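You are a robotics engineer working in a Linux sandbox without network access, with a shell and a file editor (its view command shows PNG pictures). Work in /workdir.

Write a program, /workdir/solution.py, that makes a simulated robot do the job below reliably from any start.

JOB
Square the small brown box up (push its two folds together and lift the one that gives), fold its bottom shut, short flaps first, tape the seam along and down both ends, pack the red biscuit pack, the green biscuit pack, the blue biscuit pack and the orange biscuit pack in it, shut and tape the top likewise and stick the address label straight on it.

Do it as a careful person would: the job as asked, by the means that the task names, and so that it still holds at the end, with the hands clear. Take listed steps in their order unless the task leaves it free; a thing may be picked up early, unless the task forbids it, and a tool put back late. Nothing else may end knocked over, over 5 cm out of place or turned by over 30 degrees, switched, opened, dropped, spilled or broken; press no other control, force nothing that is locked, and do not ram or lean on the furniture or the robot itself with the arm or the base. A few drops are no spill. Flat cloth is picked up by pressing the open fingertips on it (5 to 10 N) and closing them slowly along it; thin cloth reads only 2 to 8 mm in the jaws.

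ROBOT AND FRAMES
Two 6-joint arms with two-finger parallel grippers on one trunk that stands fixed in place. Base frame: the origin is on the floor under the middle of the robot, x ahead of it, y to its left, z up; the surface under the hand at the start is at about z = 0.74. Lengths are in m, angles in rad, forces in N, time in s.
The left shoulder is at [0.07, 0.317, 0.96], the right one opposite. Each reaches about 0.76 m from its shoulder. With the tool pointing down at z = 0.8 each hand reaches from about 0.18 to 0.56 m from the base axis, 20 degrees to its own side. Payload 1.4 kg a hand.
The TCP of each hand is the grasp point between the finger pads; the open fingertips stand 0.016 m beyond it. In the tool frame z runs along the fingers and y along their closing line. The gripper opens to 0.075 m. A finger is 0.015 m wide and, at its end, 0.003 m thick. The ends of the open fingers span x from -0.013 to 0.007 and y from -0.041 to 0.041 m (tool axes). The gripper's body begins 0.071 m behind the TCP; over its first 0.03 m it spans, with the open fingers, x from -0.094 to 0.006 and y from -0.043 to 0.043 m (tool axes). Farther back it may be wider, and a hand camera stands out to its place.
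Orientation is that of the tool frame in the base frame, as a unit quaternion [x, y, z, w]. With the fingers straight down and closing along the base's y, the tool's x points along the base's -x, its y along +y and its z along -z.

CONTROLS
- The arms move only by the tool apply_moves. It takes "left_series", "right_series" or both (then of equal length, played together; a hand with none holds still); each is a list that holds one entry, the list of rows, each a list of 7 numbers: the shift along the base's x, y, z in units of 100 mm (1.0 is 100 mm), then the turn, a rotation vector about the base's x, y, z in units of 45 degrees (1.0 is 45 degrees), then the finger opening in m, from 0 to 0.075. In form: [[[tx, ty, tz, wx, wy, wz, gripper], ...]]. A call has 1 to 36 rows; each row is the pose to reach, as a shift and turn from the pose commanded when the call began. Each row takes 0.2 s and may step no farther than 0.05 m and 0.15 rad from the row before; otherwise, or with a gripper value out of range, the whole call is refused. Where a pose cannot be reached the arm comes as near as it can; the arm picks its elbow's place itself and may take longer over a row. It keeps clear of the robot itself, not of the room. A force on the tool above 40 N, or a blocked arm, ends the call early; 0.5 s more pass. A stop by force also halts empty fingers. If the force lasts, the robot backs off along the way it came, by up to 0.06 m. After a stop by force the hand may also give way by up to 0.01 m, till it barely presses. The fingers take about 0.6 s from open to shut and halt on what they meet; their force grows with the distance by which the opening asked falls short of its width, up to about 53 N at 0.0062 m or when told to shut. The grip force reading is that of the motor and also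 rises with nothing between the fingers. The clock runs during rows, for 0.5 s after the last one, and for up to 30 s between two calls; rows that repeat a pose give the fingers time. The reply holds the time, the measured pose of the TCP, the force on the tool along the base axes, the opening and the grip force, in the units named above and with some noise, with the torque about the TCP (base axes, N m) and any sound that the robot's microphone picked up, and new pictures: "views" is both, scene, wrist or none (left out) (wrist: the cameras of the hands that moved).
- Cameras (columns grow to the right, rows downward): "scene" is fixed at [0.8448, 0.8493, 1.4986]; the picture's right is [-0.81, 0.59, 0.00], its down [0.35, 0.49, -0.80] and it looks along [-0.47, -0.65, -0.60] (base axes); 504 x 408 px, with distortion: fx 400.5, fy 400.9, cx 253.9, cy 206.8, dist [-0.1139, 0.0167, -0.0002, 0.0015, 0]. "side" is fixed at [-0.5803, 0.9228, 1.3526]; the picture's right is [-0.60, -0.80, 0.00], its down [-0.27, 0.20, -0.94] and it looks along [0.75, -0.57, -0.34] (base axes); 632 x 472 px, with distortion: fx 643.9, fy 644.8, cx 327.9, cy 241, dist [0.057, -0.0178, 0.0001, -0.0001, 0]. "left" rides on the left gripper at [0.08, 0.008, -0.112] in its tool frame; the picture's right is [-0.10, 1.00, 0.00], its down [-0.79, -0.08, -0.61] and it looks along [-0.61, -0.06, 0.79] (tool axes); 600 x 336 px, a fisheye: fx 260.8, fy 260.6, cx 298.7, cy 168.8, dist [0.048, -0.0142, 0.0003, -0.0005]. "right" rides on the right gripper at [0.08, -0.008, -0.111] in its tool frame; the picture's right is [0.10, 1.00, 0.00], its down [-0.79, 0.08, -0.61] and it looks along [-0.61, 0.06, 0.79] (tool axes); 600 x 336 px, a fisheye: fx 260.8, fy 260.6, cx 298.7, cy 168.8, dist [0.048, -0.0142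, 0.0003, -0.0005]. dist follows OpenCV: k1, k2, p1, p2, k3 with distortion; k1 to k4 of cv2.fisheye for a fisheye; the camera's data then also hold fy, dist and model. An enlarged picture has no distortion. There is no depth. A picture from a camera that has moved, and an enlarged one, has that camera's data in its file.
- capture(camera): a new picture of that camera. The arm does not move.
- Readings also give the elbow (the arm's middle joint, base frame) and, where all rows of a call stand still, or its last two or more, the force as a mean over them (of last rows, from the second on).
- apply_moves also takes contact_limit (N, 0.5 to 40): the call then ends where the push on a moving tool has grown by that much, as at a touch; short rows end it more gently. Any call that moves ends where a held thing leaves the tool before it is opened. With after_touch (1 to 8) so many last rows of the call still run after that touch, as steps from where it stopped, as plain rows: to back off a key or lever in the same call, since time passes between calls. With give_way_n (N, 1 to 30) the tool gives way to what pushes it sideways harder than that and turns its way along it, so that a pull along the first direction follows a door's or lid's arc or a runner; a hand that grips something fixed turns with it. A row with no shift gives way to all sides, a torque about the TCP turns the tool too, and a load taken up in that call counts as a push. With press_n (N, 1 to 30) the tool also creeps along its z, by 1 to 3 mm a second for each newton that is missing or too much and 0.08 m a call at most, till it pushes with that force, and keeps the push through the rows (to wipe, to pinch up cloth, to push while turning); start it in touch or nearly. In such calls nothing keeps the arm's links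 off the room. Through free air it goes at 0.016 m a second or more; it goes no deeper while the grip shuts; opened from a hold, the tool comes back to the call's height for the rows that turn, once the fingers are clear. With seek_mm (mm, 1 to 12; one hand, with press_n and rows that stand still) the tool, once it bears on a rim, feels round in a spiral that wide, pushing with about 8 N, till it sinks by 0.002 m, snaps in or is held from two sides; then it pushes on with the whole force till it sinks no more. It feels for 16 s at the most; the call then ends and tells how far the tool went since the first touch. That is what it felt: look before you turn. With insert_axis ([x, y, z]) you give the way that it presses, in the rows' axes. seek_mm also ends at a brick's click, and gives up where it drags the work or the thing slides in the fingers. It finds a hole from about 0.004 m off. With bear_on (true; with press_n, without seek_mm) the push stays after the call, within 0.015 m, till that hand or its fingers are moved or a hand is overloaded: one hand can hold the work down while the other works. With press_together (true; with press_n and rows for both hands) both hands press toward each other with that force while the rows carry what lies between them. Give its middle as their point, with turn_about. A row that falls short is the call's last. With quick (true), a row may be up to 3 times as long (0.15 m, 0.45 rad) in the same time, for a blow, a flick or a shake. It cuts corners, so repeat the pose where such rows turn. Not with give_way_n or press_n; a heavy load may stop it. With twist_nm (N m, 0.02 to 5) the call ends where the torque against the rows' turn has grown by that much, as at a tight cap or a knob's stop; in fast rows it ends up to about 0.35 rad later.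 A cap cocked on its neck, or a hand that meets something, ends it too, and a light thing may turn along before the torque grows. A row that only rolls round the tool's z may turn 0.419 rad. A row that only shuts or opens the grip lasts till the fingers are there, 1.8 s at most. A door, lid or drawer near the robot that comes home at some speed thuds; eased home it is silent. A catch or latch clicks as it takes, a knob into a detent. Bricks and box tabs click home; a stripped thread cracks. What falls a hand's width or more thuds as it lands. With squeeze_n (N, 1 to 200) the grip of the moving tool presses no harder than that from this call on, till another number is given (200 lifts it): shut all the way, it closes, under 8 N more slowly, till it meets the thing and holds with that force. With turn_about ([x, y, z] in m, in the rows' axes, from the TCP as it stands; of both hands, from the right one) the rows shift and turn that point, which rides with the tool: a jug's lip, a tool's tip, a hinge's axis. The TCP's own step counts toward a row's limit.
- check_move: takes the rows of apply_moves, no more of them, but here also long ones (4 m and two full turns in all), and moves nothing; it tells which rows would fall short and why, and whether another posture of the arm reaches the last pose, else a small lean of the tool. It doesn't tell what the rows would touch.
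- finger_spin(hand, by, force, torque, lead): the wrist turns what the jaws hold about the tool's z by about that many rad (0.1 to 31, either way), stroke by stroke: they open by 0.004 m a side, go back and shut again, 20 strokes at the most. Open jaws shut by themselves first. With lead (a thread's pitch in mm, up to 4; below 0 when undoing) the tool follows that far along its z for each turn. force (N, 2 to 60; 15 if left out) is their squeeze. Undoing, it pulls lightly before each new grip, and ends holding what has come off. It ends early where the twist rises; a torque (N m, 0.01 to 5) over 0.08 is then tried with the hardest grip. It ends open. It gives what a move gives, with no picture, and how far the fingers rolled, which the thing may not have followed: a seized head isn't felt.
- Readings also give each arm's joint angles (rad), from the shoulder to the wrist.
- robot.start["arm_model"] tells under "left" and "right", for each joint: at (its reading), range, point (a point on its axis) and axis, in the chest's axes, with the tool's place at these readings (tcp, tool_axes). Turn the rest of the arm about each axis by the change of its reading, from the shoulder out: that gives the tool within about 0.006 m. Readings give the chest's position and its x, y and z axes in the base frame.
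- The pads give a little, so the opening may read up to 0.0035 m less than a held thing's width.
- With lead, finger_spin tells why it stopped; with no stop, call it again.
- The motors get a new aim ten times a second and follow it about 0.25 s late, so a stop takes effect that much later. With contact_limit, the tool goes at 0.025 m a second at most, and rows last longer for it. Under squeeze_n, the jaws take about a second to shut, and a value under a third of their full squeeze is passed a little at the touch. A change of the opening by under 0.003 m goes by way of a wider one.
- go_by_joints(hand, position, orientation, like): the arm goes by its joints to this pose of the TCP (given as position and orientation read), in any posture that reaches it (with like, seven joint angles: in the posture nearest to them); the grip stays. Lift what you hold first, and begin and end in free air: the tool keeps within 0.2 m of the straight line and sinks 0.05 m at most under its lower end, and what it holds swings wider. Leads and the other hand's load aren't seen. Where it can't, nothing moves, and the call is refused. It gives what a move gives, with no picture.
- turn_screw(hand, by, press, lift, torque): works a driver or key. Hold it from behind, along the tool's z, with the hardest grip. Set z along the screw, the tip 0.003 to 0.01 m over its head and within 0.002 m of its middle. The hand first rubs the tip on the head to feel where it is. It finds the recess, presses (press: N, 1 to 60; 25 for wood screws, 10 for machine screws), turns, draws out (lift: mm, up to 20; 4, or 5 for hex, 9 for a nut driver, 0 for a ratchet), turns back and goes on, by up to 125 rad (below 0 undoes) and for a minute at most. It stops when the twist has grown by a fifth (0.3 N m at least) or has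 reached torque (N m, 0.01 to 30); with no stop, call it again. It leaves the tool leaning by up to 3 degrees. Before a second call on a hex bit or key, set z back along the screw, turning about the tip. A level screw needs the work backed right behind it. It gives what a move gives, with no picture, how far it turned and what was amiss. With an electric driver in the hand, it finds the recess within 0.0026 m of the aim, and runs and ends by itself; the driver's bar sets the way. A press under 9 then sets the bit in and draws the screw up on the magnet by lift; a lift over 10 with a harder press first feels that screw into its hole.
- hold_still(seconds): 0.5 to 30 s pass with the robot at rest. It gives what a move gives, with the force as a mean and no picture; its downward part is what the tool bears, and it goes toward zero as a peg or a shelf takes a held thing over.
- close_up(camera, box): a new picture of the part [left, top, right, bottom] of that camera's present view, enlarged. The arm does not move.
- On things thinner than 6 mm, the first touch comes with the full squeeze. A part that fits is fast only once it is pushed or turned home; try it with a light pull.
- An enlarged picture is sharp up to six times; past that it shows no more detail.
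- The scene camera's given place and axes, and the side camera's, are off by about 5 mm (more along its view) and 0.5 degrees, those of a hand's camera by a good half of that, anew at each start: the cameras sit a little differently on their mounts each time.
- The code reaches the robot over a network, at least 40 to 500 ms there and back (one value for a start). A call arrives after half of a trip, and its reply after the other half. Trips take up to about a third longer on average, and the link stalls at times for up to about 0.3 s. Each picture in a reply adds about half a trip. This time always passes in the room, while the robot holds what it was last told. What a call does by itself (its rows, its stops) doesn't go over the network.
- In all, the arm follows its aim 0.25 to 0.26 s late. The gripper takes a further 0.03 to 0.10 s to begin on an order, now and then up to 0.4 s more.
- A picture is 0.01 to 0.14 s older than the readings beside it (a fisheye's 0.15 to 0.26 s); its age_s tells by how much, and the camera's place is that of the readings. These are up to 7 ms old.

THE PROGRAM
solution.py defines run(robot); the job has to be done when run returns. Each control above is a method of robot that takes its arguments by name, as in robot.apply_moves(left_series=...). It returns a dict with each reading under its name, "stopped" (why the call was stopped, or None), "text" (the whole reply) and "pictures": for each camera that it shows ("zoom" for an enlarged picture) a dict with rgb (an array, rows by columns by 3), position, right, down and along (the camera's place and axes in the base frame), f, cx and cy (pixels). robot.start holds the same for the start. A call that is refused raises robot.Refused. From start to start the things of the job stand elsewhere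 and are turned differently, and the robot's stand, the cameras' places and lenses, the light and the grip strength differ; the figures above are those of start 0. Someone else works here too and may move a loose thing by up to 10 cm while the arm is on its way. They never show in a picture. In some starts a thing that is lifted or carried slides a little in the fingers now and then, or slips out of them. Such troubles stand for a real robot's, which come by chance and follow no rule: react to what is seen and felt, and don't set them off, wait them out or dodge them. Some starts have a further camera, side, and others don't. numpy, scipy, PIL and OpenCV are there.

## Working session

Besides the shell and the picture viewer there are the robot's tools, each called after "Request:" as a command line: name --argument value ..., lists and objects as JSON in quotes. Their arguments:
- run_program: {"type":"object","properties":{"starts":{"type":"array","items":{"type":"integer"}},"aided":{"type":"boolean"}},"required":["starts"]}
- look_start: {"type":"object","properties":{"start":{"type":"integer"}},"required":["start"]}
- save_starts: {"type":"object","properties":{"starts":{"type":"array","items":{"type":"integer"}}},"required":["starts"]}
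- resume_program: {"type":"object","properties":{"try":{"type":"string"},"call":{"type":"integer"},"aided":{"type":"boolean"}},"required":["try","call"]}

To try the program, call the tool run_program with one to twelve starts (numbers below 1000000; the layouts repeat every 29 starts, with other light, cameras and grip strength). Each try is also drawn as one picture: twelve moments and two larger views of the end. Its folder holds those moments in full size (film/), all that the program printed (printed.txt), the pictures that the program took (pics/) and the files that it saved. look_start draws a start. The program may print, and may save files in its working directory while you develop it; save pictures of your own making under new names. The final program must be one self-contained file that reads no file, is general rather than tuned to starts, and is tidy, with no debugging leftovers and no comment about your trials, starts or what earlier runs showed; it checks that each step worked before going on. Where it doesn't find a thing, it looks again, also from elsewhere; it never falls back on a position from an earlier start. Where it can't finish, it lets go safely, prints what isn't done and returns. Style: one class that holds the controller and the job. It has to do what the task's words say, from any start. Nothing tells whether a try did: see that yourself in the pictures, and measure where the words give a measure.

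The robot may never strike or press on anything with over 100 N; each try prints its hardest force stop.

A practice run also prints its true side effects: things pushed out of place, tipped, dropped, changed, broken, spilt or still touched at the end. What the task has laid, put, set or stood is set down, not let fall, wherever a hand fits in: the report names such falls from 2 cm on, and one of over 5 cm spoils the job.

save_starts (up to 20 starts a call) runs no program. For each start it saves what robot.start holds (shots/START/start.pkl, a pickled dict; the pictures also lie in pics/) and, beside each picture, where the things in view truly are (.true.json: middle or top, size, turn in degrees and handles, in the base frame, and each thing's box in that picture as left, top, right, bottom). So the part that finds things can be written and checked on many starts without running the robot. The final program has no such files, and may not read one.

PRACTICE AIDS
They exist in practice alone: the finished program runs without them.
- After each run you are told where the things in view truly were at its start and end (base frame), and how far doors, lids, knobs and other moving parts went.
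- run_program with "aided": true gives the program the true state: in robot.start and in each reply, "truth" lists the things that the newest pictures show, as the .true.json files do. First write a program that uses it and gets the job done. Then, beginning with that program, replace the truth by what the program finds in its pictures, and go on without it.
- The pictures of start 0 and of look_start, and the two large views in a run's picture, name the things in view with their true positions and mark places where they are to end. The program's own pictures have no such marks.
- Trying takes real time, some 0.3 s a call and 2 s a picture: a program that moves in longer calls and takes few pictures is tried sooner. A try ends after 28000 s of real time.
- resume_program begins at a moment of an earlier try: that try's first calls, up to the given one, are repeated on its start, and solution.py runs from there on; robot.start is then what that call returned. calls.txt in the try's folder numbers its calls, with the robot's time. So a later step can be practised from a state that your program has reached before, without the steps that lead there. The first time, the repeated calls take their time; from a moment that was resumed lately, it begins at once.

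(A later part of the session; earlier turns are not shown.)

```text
truly, at the start (base frame, m): small brown box middle [0.474, 0.022, 0.742], turned -159.0 degrees; red biscuit pack middle [0.37, 0.426, 0.767], turned -93.0 degrees; small brown box inside top [0.459, 0.061, 0.818], turned -159.0 degrees; green biscuit pack middle [0.274, 0.423, 0.767], turned -90.0 degrees; blue biscuit pack middle [0.375, 0.282, 0.767], turned -87.0 degrees; orange biscuit pack middle [0.279, 0.279, 0.767], turned -84.0 degrees; address label middle [0.468, -0.481, 0.823], turned -88.0 degrees; pack board middle [0.324, 0.353, 0.744], turned -178.0 degrees; red tape gun middle [0.415, -0.321, 0.777], turned 7.0 degrees; tape board middle [0.42, -0.403, 0.744], turned -88.0 degrees; small brown box back bottom flap middle [0.303, 0.049, 0.751], turned to 0.0 degrees (shut 90.0, open 0.0); label feeder middle [0.494, -0.48, 0.785], turned -88.0 degrees; small brown box front bottom flap middle [0.443, 0.102, 0.742], turned to 0.0 degrees (shut 90.0, open 0.0); small brown box left bottom flap middle [0.477, 0.111, 0.748], turned to 0.0 degrees (shut 90.0, open 0.0); small brown box right bottom flap middle [0.272, 0.032, 0.744], turned to -0.0 degrees (shut 90.0, open 0.0); small brown box back wall middle [0.334, -0.032, 0.751], turned to 178.0 degrees (shut 90.0, open 0.0)
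truly, at the end (base frame, m): small brown box middle [0.353, 0.028, 0.742], turned -89.0 degrees; red biscuit pack middle [0.352, 0.571, 0.759], turned -63.0 degrees; small brown box inside top [0.31, 0.027, 0.818], turned -89.0 degrees; green biscuit pack middle [0.274, 0.423, 0.767], turned -90.0 degrees; blue biscuit pack middle [0.374, 0.284, 0.767], turned -86.0 degrees; orange biscuit pack middle [0.279, 0.279, 0.767], turned -84.0 degrees; address label middle [0.473, -0.474, 0.947], turned -87.0 degrees; label feeder middle [0.495, -0.48, 0.785], turned -88.0 degrees; tape board middle [0.42, -0.403, 0.744], turned -88.0 degrees; red tape gun middle [0.415, -0.321, 0.777], turned 7.0 degrees; pack board middle [0.324, 0.353, 0.744], turned -178.0 degrees; small brown box left wall middle [0.35, 0.132, 0.818], turned to 83.6 degrees (shut 90.0, open 0.0); small brown box left bottom flap middle [0.267, 0.129, 0.818], turned to 0.3 degrees (shut 90.0, open 0.0); small brown box left top flap middle [0.432, 0.133, 0.818], turned to 1.2 degrees (shut 90.0, open 0.0); small brown box right top flap middle [0.438, -0.09, 0.818], turned to 0.0 degrees (shut 90.0, open 0.0); small brown box right wall middle [0.356, -0.092, 0.818], turned to 83.6 degrees (shut 90.0, open 0.0)
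truly, parts that move: small brown box back bottom flap turns from 90 (shut) to 0 (open) degrees: 0 at the start, 0 to 0 on the way, 0 at the end; small brown box front bottom flap turns from 90 (shut) to 0 (open) degrees: 0 at the start, 0 to 0.1 on the way, 0.1 at the end; small brown box left bottom flap turns from 90 (shut) to 0 (open) degrees: 0 at the start, 0 to 0.4 on the way, 0.3 at the end; small brown box right bottom flap turns from 90 (shut) to 0 (open) degrees: -0 at the start, -0 to 0.1 on the way, 0 at the end; small brown box back wall turns from 90 (shut) to 0 (open) degrees: 178 at the start, 45 to 178 on the way, 96.4 at the end; small brown box right top flap turns from 90 (shut) to 0 (open) degrees: -0 at the start, -0 to -0 on the way, 0 at the end; small brown box back top flap turns from 90 (shut) to 0 (open) degrees: 0 at the start, 0 to 0.5 on the way, 0.4 at the end; small brown box right wall turns from 90 (shut) to 0 (open) degrees: 2 at the start, 2 to 135 on the way, 83.6 at the end

start 36: the program ran to its end; ended at 326 s after 177 calls; force stops 0; side effects: order label is still touched; picture: runs/074_start36/film.png
truly, at the start (base frame, m): small brown box middle [0.491, 0.137, 0.742], turned -119.0 degrees; red biscuit pack middle [0.379, 0.447, 0.767], turned 50.0 degrees; small brown box inside top [0.454, 0.157, 0.818], turned -119.0 degrees; green biscuit pack middle [0.457, 0.39, 0.767], turned 53.0 degrees; blue biscuit pack middle [0.464, 0.563, 0.767], turned 56.0 degrees; orange biscuit pack middle [0.541, 0.507, 0.767], turned 59.0 degrees; address label middle [0.496, -0.378, 0.823], turned -88.0 degrees; tape board middle [0.449, -0.299, 0.744], turned -88.0 degrees; label feeder middle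 [0.522, -0.377, 0.785], turned -88.0 degrees; red tape gun middle [0.445, -0.217, 0.777], turned 7.0 degrees; pack board middle [0.46, 0.477, 0.744], turned -36.0 degrees; small brown box right top flap middle [0.472, -0.065, 0.744], turned to -0.0 degrees (shut 90.0, open 0.0); small brown box right wall middle [0.4, -0.025, 0.744], turned to 2.0 degrees (shut 90.0, open 0.0); small brown box back top flap middle [0.493, -0.036, 0.751], turned to 0.0 degrees (shut 90.0, open 0.0); small brown box right bottom flap middle [0.329, 0.016, 0.744], turned to -0.0 degrees (shut 90.0, open 0.0); small brown box back wall middle [0.418, 0.006, 0.751], turned to 178.0 degrees (shut 90.0, open 0.0)
truly, at the end (base frame, m): small brown box middle [0.365, 0.11, 0.742], turned -88.0 degrees; red biscuit pack middle [0.313, 0.596, 0.759], turned 109.0 degrees; small brown box inside top [0.323, 0.109, 0.818], turned -88.0 degrees; green biscuit pack middle [0.457, 0.39, 0.767], turned 53.0 degrees; blue biscuit pack middle [0.464, 0.563, 0.767], turned 56.0 degrees; orange biscuit pack middle [0.541, 0.507, 0.767], turned 59.0 degrees; address label middle [0.497, -0.37, 0.949], turned -87.0 degrees; label feeder middle [0.522, -0.377, 0.785], turned -88.0 degrees; tape board middle [0.449, -0.299, 0.744], turned -88.0 degrees; red tape gun middle [0.445, -0.217, 0.777], turned 7.0 degrees; small brown box left bottom flap middle [0.28, 0.212, 0.818], turned to 0.0 degrees (shut 90.0, open 0.0); small brown box left wall middle [0.362, 0.214, 0.818], turned to 83.6 degrees (shut 90.0, open 0.0); pack board middle [0.46, 0.477, 0.744], turned -36.0 degrees; small brown box left top flap middle [0.444, 0.216, 0.818], turned to 1.2 degrees (shut 90.0, open 0.0); small brown box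 back wall middle [0.365, 0.094, 0.895], turned to 96.4 degrees (shut 90.0, open 0.0); small brown box back bottom flap middle [0.279, 0.091, 0.895], turned to 0.0 degrees (shut 90.0, open 0.0)
truly, parts that move: small brown box right top flap turns from 90 (shut) to 0 (open) degrees: -0 at the start, -0 to -0 on the way, 0 at the end; small brown box right wall turns from 90 (shut) to 0 (open) degrees: 2 at the start, 2 to 135 on the way, 83.6 at the end; small brown box back top flap turns from 90 (shut) to 0 (open) degrees: 0 at the start, 0 to 0 on the way, 0 at the end; small brown box right bottom flap turns from 90 (shut) to 0 (open) degrees: -0 at the start, -0 to -0 on the way, 0 at the end; small brown box back wall turns from 90 (shut) to 0 (open) degrees: 178 at the start, 45 to 178 on the way, 96.4 at the end; small brown box left bottom flap turns from 90 (shut) to 0 (open) degrees: 0 at the start, 0 to 0 on the way, 0 at the end; small brown box front bottom flap turns from 90 (shut) to 0 (open) degrees: 0 at the start, 0 to 0.2 on the way, 0.2 at the end; small brown box left wall turns from 90 (shut) to 0 (open) degrees: 2 at the start, 2 to 135 on the way, 83.6 at the end

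start 60: the program ran to its end; ended at 333 s after 178 calls; force stops 0; side effects: order label is still touched; picture: runs/074_start60/film.png
truly, at the start (base frame, m): small brown box middle [0.502, 0.15, 0.742], turned -76.0 degrees; red biscuit pack middle [0.532, 0.389, 0.767], turned 74.0 degrees; small brown box inside top [0.461, 0.14, 0.818], turned -76.0 degrees; green biscuit pack middle [0.626, 0.369, 0.767], turned 77.0 degrees; blue biscuit pack middle [0.562, 0.53, 0.767], turned 80.0 degrees; orange biscuit pack middle [0.656, 0.51, 0.767], turned 83.0 degrees; address label middle [0.549, -0.391, 0.823], turned -98.0 degrees; small brown box back bottom flap middle [0.453, -0.016, 0.751], turned to 0.0 degrees (shut 90.0, open 0.0); small brown box front bottom flap middle [0.418, 0.129, 0.742], turned to 0.0 degrees (shut 90.0, open 0.0); small brown box left bottom flap middle [0.414, 0.164, 0.748], turned to 0.0 degrees (shut 90.0, open 0.0); small brown box back wall middle [0.537, 0.004, 0.751], turned to 178.0 degrees (shut 90.0, open 0.0); small brown box left wall middle [0.494, 0.184, 0.748], turned to 2.0 degrees (shut 90.0, open 0.0); red tape gun middle [0.524, -0.225, 0.777], turned -3.0 degrees; small brown box back top flap middle [0.621, 0.024, 0.751], turned to 0.0 degrees (shut 90.0, open 0.0); small brown box right top flap middle [0.626, -0.011, 0.744], turned to -0.0 degrees (shut 90.0, open 0.0); small brown box front top flap middle [0.586, 0.17, 0.742], turned to 0.0 degrees (shut 90.0, open 0.0)
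truly, at the end (base frame, m): 
truly, parts that move: small brown box back bottom flap turns from 90 (shut) to 0 (open) degrees: 0 at the start, 0 to 0 on the way, 0 at the end; small brown box front bottom flap turns from 90 (shut) to 0 (open) degrees: 0 at the start, 0 to 0.1 on the way, 0.1 at the end; small brown box left bottom flap turns from 90 (shut) to 0 (open) degrees: 0 at the start, 0 to 0 on the way, 0 at the end; small brown box back wall turns from 90 (shut) to 0 (open) degrees: 178 at the start, 45 to 178 on the way, 96.1 at the end; small brown box left wall turns from 90 (shut) to 0 (open) degrees: 2 at the start, 2 to 135 on the way, 83.9 at the end; small brown box back top flap turns from 90 (shut) to 0 (open) degrees: 0 at the start, 0 to 0 on the way, 0 at the end; small brown box right top flap turns from 90 (shut) to 0 (open) degrees: -0 at the start, -0 to -0 on the way, 0 at the end; small brown box front top flap turns from 90 (shut) to 0 (open) degrees: 0 at the start, 0 to 0 on the way, 0 at the end

start 62: the program ran to its end; ended at 331 s after 169 calls; force stops 0; side effects: order label is still touched; picture: runs/074_start62/film.png
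truly, at the start (base frame, m): small brown box middle [0.465, 0.202, 0.742], turned -98.0 degrees; red biscuit pack middle [0.399, 0.496, 0.767], turned -3.0 degrees; small brown box inside top [0.424, 0.208, 0.818], turned -98.0 degrees; green biscuit pack middle [0.401, 0.4, 0.767], turned 0.0 degrees; blue biscuit pack middle [0.543, 0.499, 0.767], turned 3.0 degrees; orange biscuit pack middle [0.545, 0.403, 0.767], turned 6.0 degrees; address label middle [0.534, -0.34, 0.823], turned -91.0 degrees; small brown box back bottom flap middle [0.358, 0.066, 0.751], turned to 0.0 degrees (shut 90.0, open 0.0); small brown box left bottom flap middle [0.389, 0.248, 0.748], turned to 0.0 degrees (shut 90.0, open 0.0); small brown box front bottom flap middle [0.38, 0.214, 0.742], turned to 0.0 degrees (shut 90.0, open 0.0); small brown box back wall middle [0.444, 0.054, 0.751], turned to 178.0 degrees (shut 90.0, open 0.0); pack board middle [0.472, 0.449, 0.744], turned -89.0 degrees; small brown box left wall middle [0.47, 0.237, 0.748], turned to 2.0 degrees (shut 90.0, open 0.0); small brown box back top flap middle [0.529, 0.041, 0.751], turned to 0.0 degrees (shut 90.0, open 0.0); small brown box left top flap middle [0.552, 0.225, 0.748], turned to 0.0 degrees (shut 90.0, open 0.0); red tape gun middle [0.492, -0.177, 0.777], turned 4.0 degrees
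truly, at the end (base frame, m): small brown box middle [0.395, 0.159, 0.742], turned -91.0 degrees; red biscuit pack middle [0.42, 0.5, 0.767], turned -95.0 degrees; small brown box inside top [0.353, 0.16, 0.818], turned -91.0 degrees; green biscuit pack middle [0.401, 0.399, 0.767], turned -1.0 degrees; blue biscuit pack middle [0.543, 0.499, 0.767], turned 3.0 degrees; orange biscuit pack middle [0.545, 0.403, 0.767], turned 6.0 degrees; address label middle [0.536, -0.344, 0.948], turned -92.0 degrees; label feeder middle [0.56, -0.34, 0.785], turned -91.0 degrees; small brown box left bottom flap middle [0.315, 0.264, 0.818], turned to 0.0 degrees (shut 90.0, open 0.0); tape board middle [0.491, -0.259, 0.744], turned -91.0 degrees; small brown box left wall middle [0.397, 0.262, 0.818], turned to 83.4 degrees (shut 90.0, open 0.0); red tape gun middle [0.492, -0.177, 0.777], turned 4.0 degrees; small brown box back bottom flap middle [0.308, 0.144, 0.894], turned to 0.0 degrees (shut 90.0, open 0.0); small brown box left top flap middle [0.48, 0.259, 0.818], turned to 1.1 degrees (shut 90.0, open 0.0); pack board middle [0.472, 0.449, 0.744], turned -89.0 degrees; small brown box back wall middle [0.395, 0.142, 0.894], turned to 96.6 degrees (shut 90.0, open 0.0)
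truly, parts that move: small brown box back bottom flap turns from 90 (shut) to 0 (open) degrees: 0 at the start, 0 to 0 on the way, 0 at the end; small brown box left bottom flap turns from 90 (shut) to 0 (open) degrees: 0 at the start, 0 to 0 on the way, 0 at the end; small brown box front bottom flap turns from 90 (shut) to 0 (open) degrees: 0 at the start, 0 to 0.1 on the way, 0.1 at the end; small brown box back wall turns from 90 (shut) to 0 (open) degrees: 178 at the start, 45 to 178 on the way, 96.6 at the end; small brown box left wall turns from 90 (shut) to 0 (open) degrees: 2 at the start, 2 to 135 on the way, 83.4 at the end; small brown box back top flap turns from 90 (shut) to 0 (open) degrees: 0 at the start, 0 to 0 on the way, 0 at the end; small brown box left top flap turns from 90 (shut) to 0 (open) degrees: 0 at the start, 0 to 4.5 on the way, 1.1 at the end; small brown box front top flap turns from 90 (shut) to 0 (open) degrees: 0 at the start, 0 to 0.1 on the way, 0.1 at the end

start 39: the program ran to its end; ended at 323 s after 169 calls; force stops 0; side effects: order label is still touched; picture: runs/074_start39/film.png
truly, at the start (base frame, m): small brown box middle [0.427, 0.123, 0.742], turned -80.0 degrees; red biscuit pack middle [0.376, 0.363, 0.767], turned 69.0 degrees; small brown box inside top [0.385, 0.115, 0.818], turned -80.0 degrees; green biscuit pack middle [0.468, 0.336, 0.767], turned 72.0 degrees; blue biscuit pack middle [0.417, 0.501, 0.767], turned 75.0 degrees; orange biscuit pack middle [0.509, 0.474, 0.767], turned 78.0 degrees; address label middle [0.503, -0.435, 0.823], turned -90.0 degrees; tape board middle [0.457, -0.355, 0.744], turned -90.0 degrees; red tape gun middle [0.456, -0.273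, 0.777], turned 5.0 degrees; label feeder middle [0.529, -0.435, 0.785], turned -90.0 degrees; pack board middle [0.443, 0.418, 0.744], turned -16.0 degrees; small brown box right bottom flap middle [0.379, -0.074, 0.744], turned to -0.0 degrees (shut 90.0, open 0.0); small brown box back bottom flap middle [0.368, -0.04, 0.751], turned to 0.0 degrees (shut 90.0, open 0.0); small brown box right wall middle [0.46, -0.06, 0.744], turned to 2.0 degrees (shut 90.0, open 0.0); small brown box back wall middle [0.453, -0.025, 0.751], turned to 178.0 degrees (shut 90.0, open 0.0)
truly, at the end (base frame, m): small brown box middle [0.355, 0.059, 0.742], turned -88.0 degrees; red biscuit pack middle [0.315, 0.594, 0.759], turned 158.0 degrees; small brown box inside top [0.313, 0.058, 0.818], turned -88.0 degrees; green biscuit pack middle [0.468, 0.336, 0.767], turned 72.0 degrees; blue biscuit pack middle [0.419, 0.5, 0.767], turned 72.0 degrees; orange biscuit pack middle [0.509, 0.474, 0.767], turned 78.0 degrees; address label middle [0.509, -0.427, 0.946], turned -89.0 degrees; label feeder middle [0.529, -0.435, 0.785], turned -90.0 degrees; tape board middle [0.457, -0.355, 0.744], turned -90.0 degrees; red tape gun middle [0.456, -0.273, 0.777], turned 5.0 degrees; pack board middle [0.443, 0.418, 0.744], turned -16.0 degrees; small brown box left wall middle [0.352, 0.164, 0.818], turned to 84.1 degrees (shut 90.0, open 0.0); small brown box left bottom flap middle [0.269, 0.161, 0.818], turned to 0.0 degrees (shut 90.0, open 0.0); small brown box left top flap middle [0.434, 0.166, 0.818], turned to 1.2 degrees (shut 90.0, open 0.0); small brown box back wall middle [0.356, 0.044, 0.895], turned to 95.9 degrees (shut 90.0, open 0.0); small brown box back bottom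 flap middle [0.27, 0.041, 0.895], turned to 0.0 degrees (shut 90.0, open 0.0)
truly, parts that move: small brown box right bottom flap turns from 90 (shut) to 0 (open) degrees: -0 at the start, -0 to -0 on the way, 0 at the end; small brown box back bottom flap turns from 90 (shut) to 0 (open) degrees: 0 at the start, 0 to 0 on the way, 0 at the end; small brown box right wall turns from 90 (shut) to 0 (open) degrees: 2 at the start, 2 to 135 on the way, 84.1 at the end; small brown box back wall turns from 90 (shut) to 0 (open) degrees: 178 at the start, 45 to 178 on the way, 95.9 at the end; small brown box left bottom flap turns from 90 (shut) to 0 (open) degrees: 0 at the start, 0 to 0 on the way, 0 at the end; small brown box left wall turns from 90 (shut) to 0 (open) degrees: 2 at the start, 2 to 135 on the way, 84.1 at the end; small brown box front bottom flap turns from 90 (shut) to 0 (open) degrees: 0 at the start, 0 to 0.2 on the way, 0.2 at the end; small brown box left top flap turns from 90 (shut) to 0 (open) degrees: 0 at the start, 0 to 4.4 on the way, 1.2 at the end

start 37: the program ran to its end; ended at 360 s after 179 calls; force stops 0; side effects: order label is still touched; picture: runs/074_start37/film.png
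truly, at the start (base frame, m): small brown box middle [0.526, 0.083, 0.742], turned -96.0 degrees; red biscuit pack middle [0.442, 0.579, 0.767], turned -62.0 degrees; small brown box inside top [0.484, 0.088, 0.818], turned -96.0 degrees; green biscuit pack middle [0.361, 0.528, 0.767], turned -59.0 degrees; blue biscuit pack middle [0.52, 0.458, 0.767], turned -56.0 degrees; orange biscuit pack middle [0.439, 0.406, 0.767], turned -53.0 degrees; address label middle [0.523, -0.432, 0.823], turned -89.0 degrees; tape board middle [0.477, -0.353, 0.744], turned -89.0 degrees; red tape gun middle [0.475, -0.271, 0.777], turned 6.0 degrees; label feeder middle [0.549, -0.432, 0.785], turned -89.0 degrees; pack board middle [0.44, 0.493, 0.744], turned -147.0 degrees; small brown box right bottom flap middle [0.424, -0.092, 0.744], turned to -0.0 degrees (shut 90.0, open 0.0); small brown box back bottom flap middle [0.424, -0.056, 0.751], turned to 0.0 degrees (shut 90.0, open 0.0); small brown box right wall middle [0.506, -0.101, 0.744], turned to 2.0 degrees (shut 90.0, open 0.0); small brown box back wall middle [0.51, -0.066, 0.751], turned to 178.0 degrees (shut 90.0, open 0.0)
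truly, at the end (base frame, m): small brown box middle [0.378, 0.066, 0.742], turned -88.0 degrees; red biscuit pack middle [0.326, 0.337, 0.759], turned -32.0 degrees; small brown box inside top [0.336, 0.065, 0.818], turned -88.0 degrees; green biscuit pack middle [0.361, 0.528, 0.767], turned -59.0 degrees; blue biscuit pack middle [0.52, 0.458, 0.767], turned -56.0 degrees; orange biscuit pack middle [0.439, 0.406, 0.767], turned -53.0 degrees; address label middle [0.528, -0.426, 0.948], turned -88.0 degrees; label feeder middle [0.549, -0.432, 0.785], turned -89.0 degrees; tape board middle [0.477, -0.353, 0.744], turned -89.0 degrees; red tape gun middle [0.475, -0.271, 0.777], turned 6.0 degrees; pack board middle [0.44, 0.493, 0.744], turned -147.0 degrees; small brown box left bottom flap middle [0.292, 0.168, 0.819], turned to 0.0 degrees (shut 90.0, open 0.0); small brown box left wall middle [0.375, 0.171, 0.819], turned to 84.3 degrees (shut 90.0, open 0.0); small brown box left top flap middle [0.457, 0.173, 0.818], turned to 1.2 degrees (shut 90.0, open 0.0); small brown box back bottom flap middle [0.292, 0.049, 0.895], turned to 0.0 degrees (shut 90.0, open 0.0); small brown box back wall middle [0.379, 0.052, 0.895], turned to 95.7 degrees (shut 90.0, open 0.0)
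truly, parts that move: small brown box right bottom flap turns from 90 (shut) to 0 (open) degrees: -0 at the start, -0 to -0 on the way, 0 at the end; small brown box back bottom flap turns from 90 (shut) to 0 (open) degrees: 0 at the start, 0 to 0 on the way, 0 at the end; small brown box right wall turns from 90 (shut) to 0 (open) degrees: 2 at the start, 2 to 135 on the way, 84.3 at the end; small brown box back wall turns from 90 (shut) to 0 (open) degrees: 178 at the start, 45 to 178 on the way, 95.7 at the end; small brown box left bottom flap turns from 90 (shut) to 0 (open) degrees: 0 at the start, 0 to 0 on the way, 0 at the end; small brown box front bottom flap turns from 90 (shut) to 0 (open) degrees: 0 at the start, 0 to 0.3 on the way, 0.3 at the end; small brown box left wall turns from 90 (shut) to 0 (open) degrees: 2 at the start, 2 to 135 on the way, 84.3 at the end; small brown box left top flap turns from 90 (shut) to 0 (open) degrees: 0 at the start, 0 to 4.1 on the way, 1.2 at the end

start 34: the program ran to its end; ended at 194 s after 119 calls; force stops 0; side effects: order label is still touched; picture: runs/074_start34/film.png
truly, at the start (base frame, m): small brown box middle [0.484, 0.071, 0.742], turned -90.0 degrees; red biscuit pack middle [0.591, 0.376, 0.767], turned -167.0 degrees; small brown box inside top [0.442, 0.071, 0.818], turned -90.0 degrees; green biscuit pack middle [0.562, 0.468, 0.767], turned -164.0 degrees; blue biscuit pack middle [0.454, 0.332, 0.767], turned -161.0 degrees; orange biscuit pack middle [0.425, 0.423, 0.767], turned -158.0 degrees; address label middle [0.55, -0.439, 0.823], turned -93.0 degrees; tape board middle [0.509, -0.357, 0.744], turned -93.0 degrees; red tape gun middle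 [0.511, -0.275, 0.777], turned 2.0 degrees; label feeder middle [0.576, -0.441, 0.785], turned -93.0 degrees; small brown box right bottom flap middle [0.403, -0.115, 0.744], turned to -0.0 degrees (shut 90.0, open 0.0); small brown box back bottom flap middle [0.399, -0.08, 0.751], turned to 0.0 degrees (shut 90.0, open 0.0); pack board middle [0.508, 0.4, 0.744], turned 108.0 degrees; small brown box back wall middle [0.485, -0.079, 0.751], turned to 178.0 degrees (shut 90.0, open 0.0); small brown box right top flap middle [0.568, -0.114, 0.744], turned to -0.0 degrees (shut 90.0, open 0.0)
truly, at the end (base frame, m): small brown box middle [0.406, 0.055, 0.742], turned -88.0 degrees; red biscuit pack middle [0.591, 0.376, 0.767], turned -167.0 degrees; small brown box inside top [0.364, 0.053, 0.818], turned -88.0 degrees; green biscuit pack middle [0.562, 0.468, 0.767], turned -164.0 degrees; blue biscuit pack middle [0.454, 0.332, 0.767], turned -161.0 degrees; orange biscuit pack middle [0.425, 0.423, 0.767], turned -158.0 degrees; address label middle [0.555, -0.434, 0.948], turned -92.0 degrees; label feeder middle [0.576, -0.441, 0.785], turned -93.0 degrees; tape board middle [0.509, -0.357, 0.744], turned -93.0 degrees; red tape gun middle [0.511, -0.275, 0.777], turned 2.0 degrees; small brown box left bottom flap middle [0.321, 0.156, 0.818], turned to 0.0 degrees (shut 90.0, open 0.0); pack board middle [0.508, 0.4, 0.744], turned 108.0 degrees; small brown box left wall middle [0.403, 0.159, 0.818], turned to 84.0 degrees (shut 90.0, open 0.0); small brown box left top flap middle [0.485, 0.16, 0.818], turned to 1.3 degrees (shut 90.0, open 0.0); small brown box back bottom flap middle [0.32, 0.037, 0.895], turned to 0.0 degrees (shut 90.0, open 0.0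); small brown box back wall middle [0.406, 0.039, 0.895], turned to 96.0 degrees (shut 90.0, open 0.0)
truly, parts that move: small brown box right bottom flap turns from 90 (shut) to 0 (open) degrees: -0 at the start, -0 to -0 on the way, 0 at the end; small brown box back bottom flap turns from 90 (shut) to 0 (open) degrees: 0 at the start, 0 to 0 on the way, 0 at the end; small brown box back wall turns from 90 (shut) to 0 (open) degrees: 178 at the start, 45 to 178 on the way, 96 at the end; small brown box right top flap turns from 90 (shut) to 0 (open) degrees: -0 at the start, -0 to -0 on the way, 0 at the end; small brown box left bottom flap turns from 90 (shut) to 0 (open) degrees: 0 at the start, 0 to 0 on the way, 0 at the end; small brown box front bottom flap turns from 90 (shut) to 0 (open) degrees: 0 at the start, 0 to 0.1 on the way, 0 at the end; small brown box left wall turns from 90 (shut) to 0 (open) degrees: 2 at the start, 2 to 135 on the way, 84 at the end; small brown box left top flap turns from 90 (shut) to 0 (open) degrees: 0 at the start, 0 to 4.1 on the way, 1.3 at the end

start 40: the program ran to its end; ended at 434 s after 198 calls; force stops 0; side effects: order label is still touched; picture: runs/074_start40/film.png
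truly, at the start (base frame, m): small brown box middle [0.432, 0.034, 0.742], turned -14.0 degrees; red biscuit pack middle [0.504, 0.47, 0.767], turned -106.0 degrees; small brown box inside top [0.422, -0.007, 0.818], turned -14.0 degrees; green biscuit pack middle [0.41, 0.488, 0.767], turned -103.0 degrees; blue biscuit pack middle [0.476, 0.329, 0.767], turned -100.0 degrees; orange biscuit pack middle [0.382, 0.347, 0.767], turned -97.0 degrees; address label middle [0.575, -0.533, 0.823], turned -86.0 degrees; red tape gun middle [0.517, -0.375, 0.777], turned 9.0 degrees; tape board middle [0.524, -0.457, 0.744], turned -86.0 degrees; label feeder middle [0.601, -0.531, 0.785], turned -86.0 degrees; pack board middle [0.443, 0.408, 0.744], turned 169.0 degrees; small brown box left bottom flap middle [0.378, -0.038, 0.748], turned to 0.0 degrees (shut 90.0, open 0.0); small brown box front bottom flap middle [0.411, -0.05, 0.742], turned to 0.0 degrees (shut 90.0, open 0.0)
truly, at the end (base frame, m): small brown box middle [0.43, -0.011, 0.742], turned -90.0 degrees; red biscuit pack middle [0.503, 0.488, 0.767], turned 102.0 degrees; small brown box inside top [0.388, -0.011, 0.818], turned -90.0 degrees; green biscuit pack middle [0.41, 0.488, 0.767], turned -103.0 degrees; blue biscuit pack middle [0.476, 0.329, 0.767], turned -100.0 degrees; orange biscuit pack middle [0.382, 0.347, 0.767], turned -97.0 degrees; address label middle [0.583, -0.526, 0.944], turned -85.0 degrees; label feeder middle [0.601, -0.531, 0.785], turned -86.0 degrees; tape board middle [0.525, -0.457, 0.744], turned -86.0 degrees; red tape gun middle [0.517, -0.375, 0.777], turned 9.0 degrees; pack board middle [0.443, 0.408, 0.744], turned 169.0 degrees; small brown box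 left bottom flap middle [0.349, 0.094, 0.819], turned to 0.0 degrees (shut 90.0, open 0.0); small brown box left wall middle [0.431, 0.093, 0.819], turned to 84.3 degrees (shut 90.0, open 0.0); small brown box left top flap middle [0.513, 0.092, 0.818], turned to 1.2 degrees (shut 90.0, open 0.0); small brown box right wall middle [0.43, -0.13, 0.818], turned to 84.3 degrees (shut 90.0, open 0.0)
truly, parts that move: small brown box left bottom flap turns from 90 (shut) to 0 (open) degrees: 0 at the start, 0 to 0 on the way, 0 at the end; small brown box front bottom flap turns from 90 (shut) to 0 (open) degrees: 0 at the start, 0 to 0.1 on the way, 0.1 at the end; small brown box left top flap turns from 90 (shut) to 0 (open) degrees: 0 at the start, 0 to 3.5 on the way, 1.2 at the end; small brown box front top flap turns from 90 (shut) to 0 (open) degrees: 0 at the start, 0 to 0.1 on the way, 0.1 at the end; small brown box left wall turns from 90 (shut) to 0 (open) degrees: 2 at the start, 2 to 135 on the way, 84.3 at the end; small brown box back top flap turns from 90 (shut) to 0 (open) degrees: 0 at the start, 0 to 0 on the way, 0 at the end; small brown box back wall turns from 90 (shut) to 0 (open) degrees: 178 at the start, 45 to 178 on the way, 95.7 at the end; small brown box right top flap turns from 90 (shut) to 0 (open) degrees: -0 at the start, -0 to -0 on the way, 0 at the end

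start 29: the program ran to its end; ended at 384 s after 178 calls; force stops 0; side effects: order label is still touched; picture: runs/074_start29/film.png
truly, at the start (base frame, m): red biscuit pack middle [0.498, 0.402, 0.767], turned 148.0 degrees; small brown box inside top [0.544, 0.182, 0.818], turned 178.0 degrees; green biscuit pack middle [0.542, 0.487, 0.767], turned 151.0 degrees; blue biscuit pack middle [0.37, 0.467, 0.767], turned 154.0 degrees; orange biscuit pack middle [0.413, 0.553, 0.767], turned 157.0 degrees; address label middle [0.495, -0.437, 0.823], turned -89.0 degrees; small brown box right top flap middle [0.356, 0.063, 0.744], turned to -0.0 degrees (shut 90.0, open 0.0); small brown box back top flap middle [0.391, 0.058, 0.751], turned to 0.0 degrees (shut 90.0, open 0.0); small brown box right wall middle [0.358, 0.145, 0.744], turned to 2.0 degrees (shut 90.0, open 0.0); small brown box back wall middle [0.393, 0.144, 0.751], turned to 178.0 degrees (shut 90.0, open 0.0); small brown box right bottom flap middle [0.36, 0.228, 0.744], turned to -0.0 degrees (shut 90.0, open 0.0); small brown box back bottom flap middle [0.395, 0.231, 0.751], turned to 0.0 degrees (shut 90.0, open 0.0); pack board middle [0.456, 0.477, 0.744], turned 63.0 degrees; small brown box front top flap middle [0.54, 0.054, 0.742], turned to 0.0 degrees (shut 90.0, open 0.0); small brown box left top flap middle [0.576, 0.057, 0.748], turned to 0.0 degrees (shut 90.0, open 0.0); small brown box front bottom flap middle [0.545, 0.227, 0.742], turned to 0.0 degrees (shut 90.0, open 0.0)
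truly, at the end (base frame, m): small brown box middle [0.351, 0.066, 0.742], turned -91.0 degrees; red biscuit pack middle [0.324, 0.339, 0.759], turned -93.0 degrees; small brown box inside top [0.309, 0.067, 0.818], turned -91.0 degrees; green biscuit pack middle [0.542, 0.487, 0.767], turned 151.0 degrees; blue biscuit pack middle [0.37, 0.467, 0.767], turned 154.0 degrees; orange biscuit pack middle [0.413, 0.553, 0.767], turned 157.0 degrees; address label middle [0.5, -0.428, 0.95], turned -87.0 degrees; label feeder middle [0.521, -0.437, 0.785], turned -89.0 degrees; tape board middle [0.448, -0.359, 0.744], turned -89.0 degrees; red tape gun middle [0.444, -0.277, 0.777], turned 6.0 degrees; pack board middle [0.456, 0.477, 0.744], turned 63.0 degrees; small brown box left bottom flap middle [0.271, 0.173, 0.819], turned to 0.3 degrees (shut 90.0, open 0.0); small brown box left wall middle [0.353, 0.171, 0.819], turned to 84.6 degrees (shut 90.0, open 0.0); small brown box left top flap middle [0.435, 0.168, 0.818], turned to 1.3 degrees (shut 90.0, open 0.0); small brown box back bottom flap middle [0.264, 0.054, 0.895], turned to 0.4 degrees (shut 90.0, open 0.0); small brown box back wall middle [0.35, 0.052, 0.895], turned to 95.4 degrees (shut 90.0, open 0.0)
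truly, parts that move: small brown box right top flap turns from 90 (shut) to 0 (open) degrees: -0 at the start, -0 to -0 on the way, 0 at the end; small brown box back top flap turns from 90 (shut) to 0 (open) degrees: 0 at the start, 0 to 0.5 on the way, 0.4 at the end; small brown box right wall turns from 90 (shut) to 0 (open) degrees: 2 at the start, 2 to 135 on the way, 84.6 at the end; small brown box back wall turns from 90 (shut) to 0 (open) degrees: 178 at the start, 45 to 178 on the way, 95.4 at the end; small brown box right bottom flap turns from 90 (shut) to 0 (open) degrees: -0 at the start, -0.1 to -0 on the way, 0 at the end; small brown box back bottom flap turns from 90 (shut) to 0 (open) degrees: 0 at the start, 0 to 0.5 on the way, 0.4 at the end; small brown box front top flap turns from 90 (shut) to 0 (open) degrees: 0 at the start, 0 to 0.1 on the way, 0.1 at the end; small brown box left top flap turns from 90 (shut) to 0 (open) degrees: 0 at the start, 0 to 4 on the way, 1.3 at the end
```

```bash
cd /workdir && for s in 47 45 16 42 36 60 62 39 37 34 40 29; do echo "== $s"; tail -n 14 runs/074_start$s/printed.txt | cut -c1-170; done
```

```text
== 47
== 45
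== 16
== 42
== 36
== 60
== 62
== 39
== 37
== 34
== 40
== 29
```

```bash
cd /workdir && cat dev.py
```

```text
"""development wrapper: log, truth, saved pictures, checkpoints"""
import sys,os,pickle,builtins,json,time,traceback,copy
sys.path.insert(0,'/workdir')
import numpy as np,cv2
from packer import *
np.set_printoptions(precision=3,suppress=True,linewidth=200)
N='small brown box'
def log(*a):
    with open('log.txt','a') as f:builtins.print(*a,file=f)
def pack_shot(sh):
    d={k:v for k,v in sh.items() if k not in('rgb','work')};d['png']=cv2.imencode('.png',sh['rgb'])[1];return d
def unpack_shot(d):
    d=dict(d);d['rgb']=cv2.imdecode(d.pop('png'),1);return d
def records(f):
    with open(f,'rb') as f:
        while True:
            try:yield pickle.load(f)
            except EOFError:return
def kabsch(A,B):
    a,b=A.mean(0),B.mean(0);U,S,V=np.linalg.svd((B-b).T@(A-a));R=U@np.diag([1,1,np.linalg.det(U@V)])@V
    return R,b-R@a
def r0(v,k=1):return '['+' '.join(f'{x*k:.0f}' for x in v)+']'
def r1(v,k=1):return '['+' '.join(f'{x*k:.1f}' for x in v)+']'
def true_box(T):
    th=[(180-v['now'] if 'back' in n else v['now']) for n,v in T.items() if n.endswith(' wall')]
    th=th[0] if th else 90
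    e=np.array([cos(th),sin(th),0]);n=np.array([sin(th),-cos(th),0])
    W={'front':-.075*e-.00175*EY,'back':.075*e+.00175*EY,'right':.11*EX+.00175*n,'left':-.11*EX-.00175*n};A=[];B=[]
    for w,c in W.items():
        k=N if w=='front' else f'{N} {w} wall'
        if k in T:A.append(c);B.append(T[k]['centre'])
        for f,sg in(('bottom',1),('top',-1)):
            k=f'{N} {w} {f} flap'
            if k in T:A.append(c+sg*UP*(.048 if w in('front','back') else .0445));B.append(T[k]['pivot'])
    if len(A)<3:return None
    R,c=kabsch(np.array(A),np.array(B))
    return c,R,th,' '.join(f"{n[16].upper()}{n.split()[4][0]}={v['now']:.0f}" for n,v in sorted(T.items()) if n.endswith('flap'))
TRUE={'gun':'red tape gun','feeder':'address label','label':'address label',**{c:c+' biscuit pack' for c in Packer.PACKS}}
class Dev(Packer):
    n=0;verbose=True;spy=();R0=None;side=False
    def __init__(s,robot,resume=None):
        if resume:
            d=[d for d in records(f'/workdir/runs/{resume[0]}/ckpt.pkl') if d['n']==resume[1]][-1]
            s.shapes=dict(s.SHAPES);s.heard=[];s.retaken=[];s.contents={};s.__dict__.update(d);s.robot=robot;s.reply=robot.start;s.fresh={}
        else:
            s.T={t['name']:t for t in robot.start.get('truth') or []};s.fresh={};super().__init__(robot)
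    def checkpoint(s):
        with open('ckpt.pkl','ab') as f:pickle.dump(dict({k:v for k,v in s.__dict__.items() if k not in('robot','fresh')},n=s.n),f)
    def call(s,control,**k):
        r=super().call(control,**k);s.n+=1
        if control not in('capture','close_up'):s.fresh={}
        if r.get('truth'):s.fresh.update({t['name']:t for t in r['truth']});s.T.update(s.fresh)
        extra=[l for l in r['text'].split('\n') if l and not l.startswith(('time','left_','right_','chest','left joints','right joints','stops so far'))]
        if extra and control not in('capture','close_up'):log(f'  [{s.n}] TEXT',str(extra)[:230])
        return r
    def picture(s,*a,**k):
        sh=super().picture(*a,**k);sh['n']=s.n
        with open('shots.pkl','ab') as f:pickle.dump((pack_shot(sh),s.fresh),f)
        return sh
    def versus(s,name):
        k=s.known[name];t=s.fresh.get(TRUE.get(name,name))
        if name=='box':
            b=true_box(s.fresh);me=f'at {r0(k[:3],1e3)} ypr {r0(k[3:6])} rack {k[6]:.0f} up {r0(k[7:11])}'
            if not b:return me
            return f'{me} | err {r0(k[:3]-b[0],1e3)} yaw {wrap(k[3]-heading(b[1][:,0])-90,180):.1f} th {b[2]:.0f} {b[3]}'
        me=f'at {r0(k[:3],1e3)} ypr {r0(k[3:6])}'
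        if not t:return me
        p,R=s.placed(name)
        if name=='gun':
            H=np.array(t['handles'][0]);return f'{me} | err {r1(p-H,1e3)} c {r1((t["centre"]-p)@R,1e3)}'
        return f'{me} | err {r1(p-t["centre"],1e3)} yaw {wrap(heading(R[:,0])-t["yaw"]-90*(name!="pack board"),180):.1f} tilt {t.get("tilt")}'
    def find(s,shots,name,*a,**k):
        before=(dict(s.known),s.doubt.copy(),dict(s.things));t=time.process_time();s.best=0
        r=super().find(shots,name,*a,**k)
        with open('finds.pkl','ab') as f:pickle.dump(dict(n=s.n,name=name,shots=[x['n'] for x in shots],a=a,before=before,known=s.known,slots=s.slots,things=dict(s.things),r=r),f)
        log(f'  [{s.n}] find {name} {"".join(x["name"][0] for x in shots)} {r:.2f}'+('' if r else f' (best {s.best:.2f})')+f' {time.process_time()-t:.0f}s',s.versus(name))
        return r
    def fit(s,shots,names,least=0):
        r=super().fit(shots,names,least);s.best=max(getattr(s,'best',0),r)
        if len(names)>1:log(f'  [{s.n}] fit {shots[0]["name"]} {r:.2f}')
        return r
    def move(s,left=None,right=None,**k):
        try:super().move(left,right,**k)
        finally:
            f=next(f for f in reversed(traceback.extract_stack()[:-1]) if f.name not in('move','go','both','swing','<lambda>'))
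            o=[]
            for a,w in zip(s.arms,(left,right)):
                if w is not None:
                    p,R=s.pose(a);m=s.inverse(a,*a.aim[:2])[1]
                    o.append(f'{a.name[0].upper()} {r0(p,1e3)} e{r0(p-a.aim[0],1e3)} {norm(turn_of(R@a.aim[1].T)):.0f}° w{s.width(a)*1e3:.0f} F{r0(s.reply[a.name+"_contact_force"])}'+(f' m{m:.2f}' if m<.03 else ''))
            if f.name in s.spy:
                s.picture('scene',s.known['box'][:3],.25)
                if 'side' in s.fixed and s.side:s.picture('side',s.known['box'][:3],.25)
                b=true_box(s.fresh)
                if b:o.append(f'| {r0(b[0],1e3)} th {b[2]:.0f} R {r0(turn_of(b[1]@s.R0.T)) if s.R0 is not None else ""}');s.R0=b[1] if s.R0 is None else s.R0
            with open('moves.txt','a') as g:builtins.print(f'[{s.n}] {f.name}:{f.lineno}',*o,file=g)
        if s.drops:
            key=(s.stage,f.name);s.seen=dict(s.seen);s.seen[key]=s.seen.get(key,0)+any(a.load is not None and w is not None for a,w in zip(s.arms,(left,right)))
            if key+(s.seen[key],) in s.drops:
                s.drops=[d for d in s.drops if d!=key+(s.seen[key],)];a=s.left if s.left.load else s.right
                s.call('apply_moves',**{a.name+'_series':[[[0]*6+[.075]]*5+[[0]*7]*5]});raise RuntimeError('injected drop')
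    drops=();seen={};fakes={}
    def come_to(s,name,*a):
        if (s.stage,name) in s.fakes:
            s.fakes=dict(s.fakes);d=s.fakes.pop((s.stage,name));s.known=dict(s.known);v=s.known[name].copy();v[[0,1,3]]+=d;s.known[name]=v;log('  fake',name,d)
        super().come_to(name,*a)
    def seam_covered(s):
        r=super().seam_covered();log('  seam',r,'taped',s.taped,''.join(x[0] for x in s.heard));return r
    stage=0;troubles=0;limit=5
    def report(s,e):
        tb=[f'{f.name}:{f.lineno}' for f in traceback.extract_tb(e.__traceback__)][1:]
        log(f'RETRY [{s.n}]',str(e)[:70],' '.join(tb[:4]));s.troubles+=1;s.checkpoint()
        if s.troubles>s.limit:raise Exception('too much trouble')
    def dev_run(s,until=99,first=None):
        tasks=s.tasks()
        try:
            if first:first()
            while s.stage<min(len(tasks),until):
                s.checkpoint();log(f'== {s.stage} {tasks[s.stage][0]} call {s.n} t={s.reply["time"]:.0f}')
                s.attempt(*tasks[s.stage][1:]);s.stage+=1
            s.checkpoint();log(f'== end call {s.n} t={s.reply["time"]:.0f}')
        except Exception as e:
            log('FAILED',repr(e),[f'{f.name}:{f.lineno}' for f in traceback.extract_tb(e.__traceback__)][1:]);print('FAILED',repr(e))
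            s.checkpoint()
            for c in s.fixed:s.picture(c,s.known['box'][:3] if 'box' in s.known else None,.3)
    leave=()
    def fetch_gun(s):
        s.checkpoint();log(f'  -- fetch_gun call {s.n}')
        if s.stage in s.leave:s.leave=();log('  injected stand_back');s.stand_back()
        super().fetch_gun()
    def tape_seam(s):s.checkpoint();log(f'  -- tape_seam call {s.n}');super().tape_seam()
    def roll(s,along,height,steep,force=(0,0),*a,**k):
        r=super().roll(along,height,steep,force,*a,**k)
        with open('roll.txt','a') as g:builtins.print(f'[{s.n}] want {along*1e3:.0f} {height*1e3:.0f} s{steep} F{force} got {r0(r,1e3)} miss {r0(s.miss,1e3)}',[l for l in s.reply['text'].split('\n') if 'heard' in l] or '',file=g)
        if s.stuck and s.stuck[0]==s.stage and force==s.stuck[1] and along>s.stuck[2]:s.stuck=None;raise RuntimeError('injected stuck')
        return r
    def layout(s):
        import glob
        for f in glob.glob('/workdir/runs/069*/ckpt.pkl')+glob.glob('/workdir/runs/071*/ckpt.pkl'):
            T=next(records(f))['T']
            if N in T and N in s.T and norm(np.array(T[N]['centre'])-s.T[N]['centre'])<.004:return int(f.split('start')[1].split('/')[0])%29
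    stuck=None;corner=False
    def fold_shorts(s):
        if s.corner:
            s.corner=False;m,F=s.placed('gun');hub=m+F@[.131,.028,.025];sh=np.array([s.known['feeder'][0]-.058-m[0],0,0]);log('  injected corner',sh)
            at=lambda k,up,f=0:(*s.easy(s.right,*by_tip(aim(heading(hub-[.06,-.3,0]),20),hub+k*sh+up*UP)),0,f*(.7*unit(sh)-UP))
            s.swing(s.right,*at(0,.09)[:3]);s.go(s.right,at(0,.02),at(0,0),at(0,-.003,8),at(1,-.003,8),at(1,0),at(1,.09),step=.01);s.swing(s.right,*s.watch(s.right))
        super().fold_shorts()
    def stage_on_end(s,name):
        L=s.left;s.take_frame();s.see(name,('scene','left'));m,F=s.placed(name)
        for turn,tilt in product((0,180),(40,-40)):
            L.grasp=by_tip(aim(-90,tilt),np.array([0,0.0007*tilt,0.003]));Fr=F@rz(turn)
            if not s.suits(name,*s.carrying(L,m,Fr),gap=-.002):continue
            for dy,sg in product((0,30,-30,60,-60),(90,-90)):
                G=Fr@rz(dy)@rx(sg);pl=m+.031*UP;p,A=s.carrying(L,pl,G)
                if A[2,2]<-.5 and s.suits(name,p,A,gap=-.002):
                    s.things[name]=s.things[name]@rz(turn)
                    p,A=s.carrying(L,m,Fr);s.swing(L,*s.easy(L,p+.06*UP,A),.072,arch=.3);s.see(name,('left',))
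                    s.close_on(L,name,.033,.06,25);s.grasped(L,name,.9)
                    s.go(L,s.carrying(L,m+.07*UP,Fr),s.carrying(L,pl+.04*UP,G),s.carrying(L,pl,G),step=.012);s.let_go(L,.072)
                    s.go(L,s.easy(L,L.aim[0]+.12*UP,L.aim[1]));s.stand_back();return True
    def end_test(s):
        for name in('red','green','blue','orange'):
            if s.stage_on_end(name):break
        else:return log('cannot stage')
        log('== staged',name);s.seek_pack(name);log('  on end',s.on_end(name))
        for i in range(3):
            ok=s.grab_pack(name,1);log('  by end',ok)
            s.bring_near(name,1)
            if ok:break
        s.stand_back()
    def label_test(s):
        log('== label');s.take_label();s.picture('scene',s.pose(s.right)[0],.15);log('  label',s.fresh.get('address label'),r0(s.pose(s.right)[0],1e3))
    def extra(s,*tests):
        for t in tests:
            try:t()
            except Exception as e:
                log('FAILED',repr(e),[f'{f.name}:{f.lineno}' for f in traceback.extract_tb(e.__traceback__)][1:]);s.checkpoint()
                with suppress(Exception):s.recover(s.arms)
```

```bash
cd /workdir && for s in 47 45 16 42 36 60 62 39 37 34 40 29; do echo "== $s"; grep -E "RETRY|FAILED|staged|on end|by end|cannot|TEXT" runs/074_start$s/log.txt | cut -c1-200; grep -E "take_label" runs/074_start$s/moves.txt | tail -n 4 | cut -c1-120; done
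```

```text
== 47
== staged red
  on end True
  by end False
  by end True
[192] take_label:1623 R [446 -336 843] e[4 2 3] 1° w0 F[-4 1 -4]
[193] take_label:1624 R [445 -336 847] e[4 2 1] 1° w0 F[-0 1 -6]
[194] take_label:1628 R [455 -336 926] e[3 1 7] 2° w0 F[-1 2 -5]
[195] take_label:1629 R [447 -339 974] e[-4 -1 -2] 1° w0 F[5 -1 -1]
== 45
== staged red
  on end True
  by end False
  by end True
[189] take_label:1623 R [441 -489 845] e[1 -3 4] 1° w0 F[-3 0 -3]
[190] take_label:1624 R [441 -488 846] e[1 -2 1] 1° w0 F[-1 -1 -5]
[191] take_label:1628 R [450 -488 921] e[-0 -1 2] 1° w0 F[-2 -1 -5]
[192] take_label:1629 R [447 -485 972] e[-2 2 -4] 1° w0 F[5 -2 -2]
== 16
== staged red
  on end True
  by end False
  by end True
[184] take_label:1623 R [446 -493 846] e[2 -3 6] 1° w0 F[-3 1 -0]
[185] take_label:1624 R [445 -494 846] e[2 -3 1] 1° w0 F[-1 -0 -5]
[186] take_label:1628 R [454 -492 921] e[-0 -2 2] 1° w0 F[-1 0 -5]
[187] take_label:1629 R [451 -488 975] e[-1 1 -1] 0° w0 F[6 -0 -1]
== 42
== staged red
  on end True
  by end False
  by end True
[174] take_label:1623 R [426 -490 844] e[3 -3 4] 1° w0 F[-1 1 -0]
[175] take_label:1624 R [426 -490 848] e[3 -3 2] 1° w0 F[-1 -1 -5]
[176] take_label:1628 R [434 -488 922] e[0 -2 2] 1° w0 F[-1 -1 -5]
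[177] take_label:1629 R [430 -485 972] e[-2 2 -4] 1° w0 F[5 -2 -2]
== 36
== staged red
  on end True
  by end False
  by end True
[173] take_label:1623 R [423 -391 844] e[3 -3 3] 1° w0 F[-1 -0 0]
[174] take_label:1624 R [424 -391 850] e[4 -3 4] 1° w0 F[0 -0 -7]
[175] take_label:1628 R [432 -388 923] e[2 -1 3] 1° w0 F[-1 -2 -5]
[176] take_label:1629 R [426 -385 973] e[-3 2 -3] 1° w0 F[5 -0 -1]
== 60
== staged blue
  on end True
  by end False
  by end True
[174] take_label:1623 R [493 -383 844] e[2 0 4] 1° w0 F[-1 1 -3]
[175] take_label:1624 R [493 -383 848] e[3 0 3] 1° w0 F[-1 2 -6]
[176] take_label:1628 R [502 -384 921] e[1 0 2] 1° w0 F[-1 1 -4]
[177] take_label:1629 R [498 -386 976] e[-2 -2 0] 1° w0 F[6 -1 -2]
== 62
== staged red
  on end True
  by end False
  by end True
[165] take_label:1623 R [483 -341 844] e[4 1 3] 1° w0 F[-2 -1 -3]
[166] take_label:1624 R [484 -341 846] e[5 2 1] 1° w0 F[0 0 -5]
[167] take_label:1628 R [493 -341 921] e[3 2 2] 1° w0 F[-1 2 -5]
[168] take_label:1629 R [487 -343 973] e[-1 -0 -3] 1° w0 F[6 1 -2]
== 39
== staged red
  on end True
  by end False
  by end True
[165] take_label:1623 R [442 -446 845] e[2 -3 4] 1° w0 F[-3 0 -4]
[166] take_label:1624 R [441 -445 847] e[1 -3 2] 1° w0 F[-1 -1 -6]
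[167] take_label:1628 R [451 -444 922] e[0 -2 2] 1° w0 F[-1 -1 -6]
[168] take_label:1629 R [447 -440 973] e[-2 2 -3] 1° w0 F[6 -0 -1]
== 37
== staged red
  on end True
  by end False
  by end True
[175] take_label:1623 R [469 -440 844] e[3 -2 4] 1° w0 F[-2 1 -4]
[176] take_label:1624 R [470 -440 847] e[3 -2 2] 1° w0 F[-0 0 -6]
[177] take_label:1628 R [478 -439 921] e[1 -1 2] 1° w0 F[-1 -2 -4]
[178] take_label:1629 R [474 -436 973] e[-2 2 -3] 1° w0 F[6 -1 -2]
== 34
cannot stage
[115] take_label:1623 R [490 -436 843] e[1 -2 3] 1° w0 F[-3 0 -4]
[116] take_label:1624 R [491 -436 849] e[2 -1 4] 1° w0 F[-1 -2 -4]
[117] take_label:1628 R [500 -436 919] e[1 -1 -0] 1° w0 F[0 -1 -4]
[118] take_label:1629 R [497 -434 971] e[-1 1 -5] 1° w0 F[6 -1 -2]
== 40
== staged red
  on end True
  by end False
  by end True
[194] take_label:1623 R [517 -539 846] e[1 -3 6] 1° w0 F[-3 -1 -1]
[195] take_label:1624 R [518 -538 846] e[1 -2 1] 1° w0 F[-3 0 -3]
[196] take_label:1628 R [527 -538 917] e[-0 -3 -2] 1° w0 F[-1 -1 -5]
[197] take_label:1629 R [525 -534 970] e[-1 2 -6] 1° w0 F[6 -2 -2]
== 29
== staged red
  on end True
  by end False
  by end True
[174] take_label:1623 R [430 -446 843] e[2 -3 3] 1° w1 F[-3 -2 -4]
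[175] take_label:1624 R [430 -446 847] e[2 -3 2] 1° w1 F[-1 -1 -5]
[176] take_label:1628 R [439 -446 922] e[-0 -3 3] 1° w1 F[-1 -1 -4]
[177] take_label:1629 R [436 -439 975] e[-1 3 -1] 0° w1 F[6 -1 -1]
```

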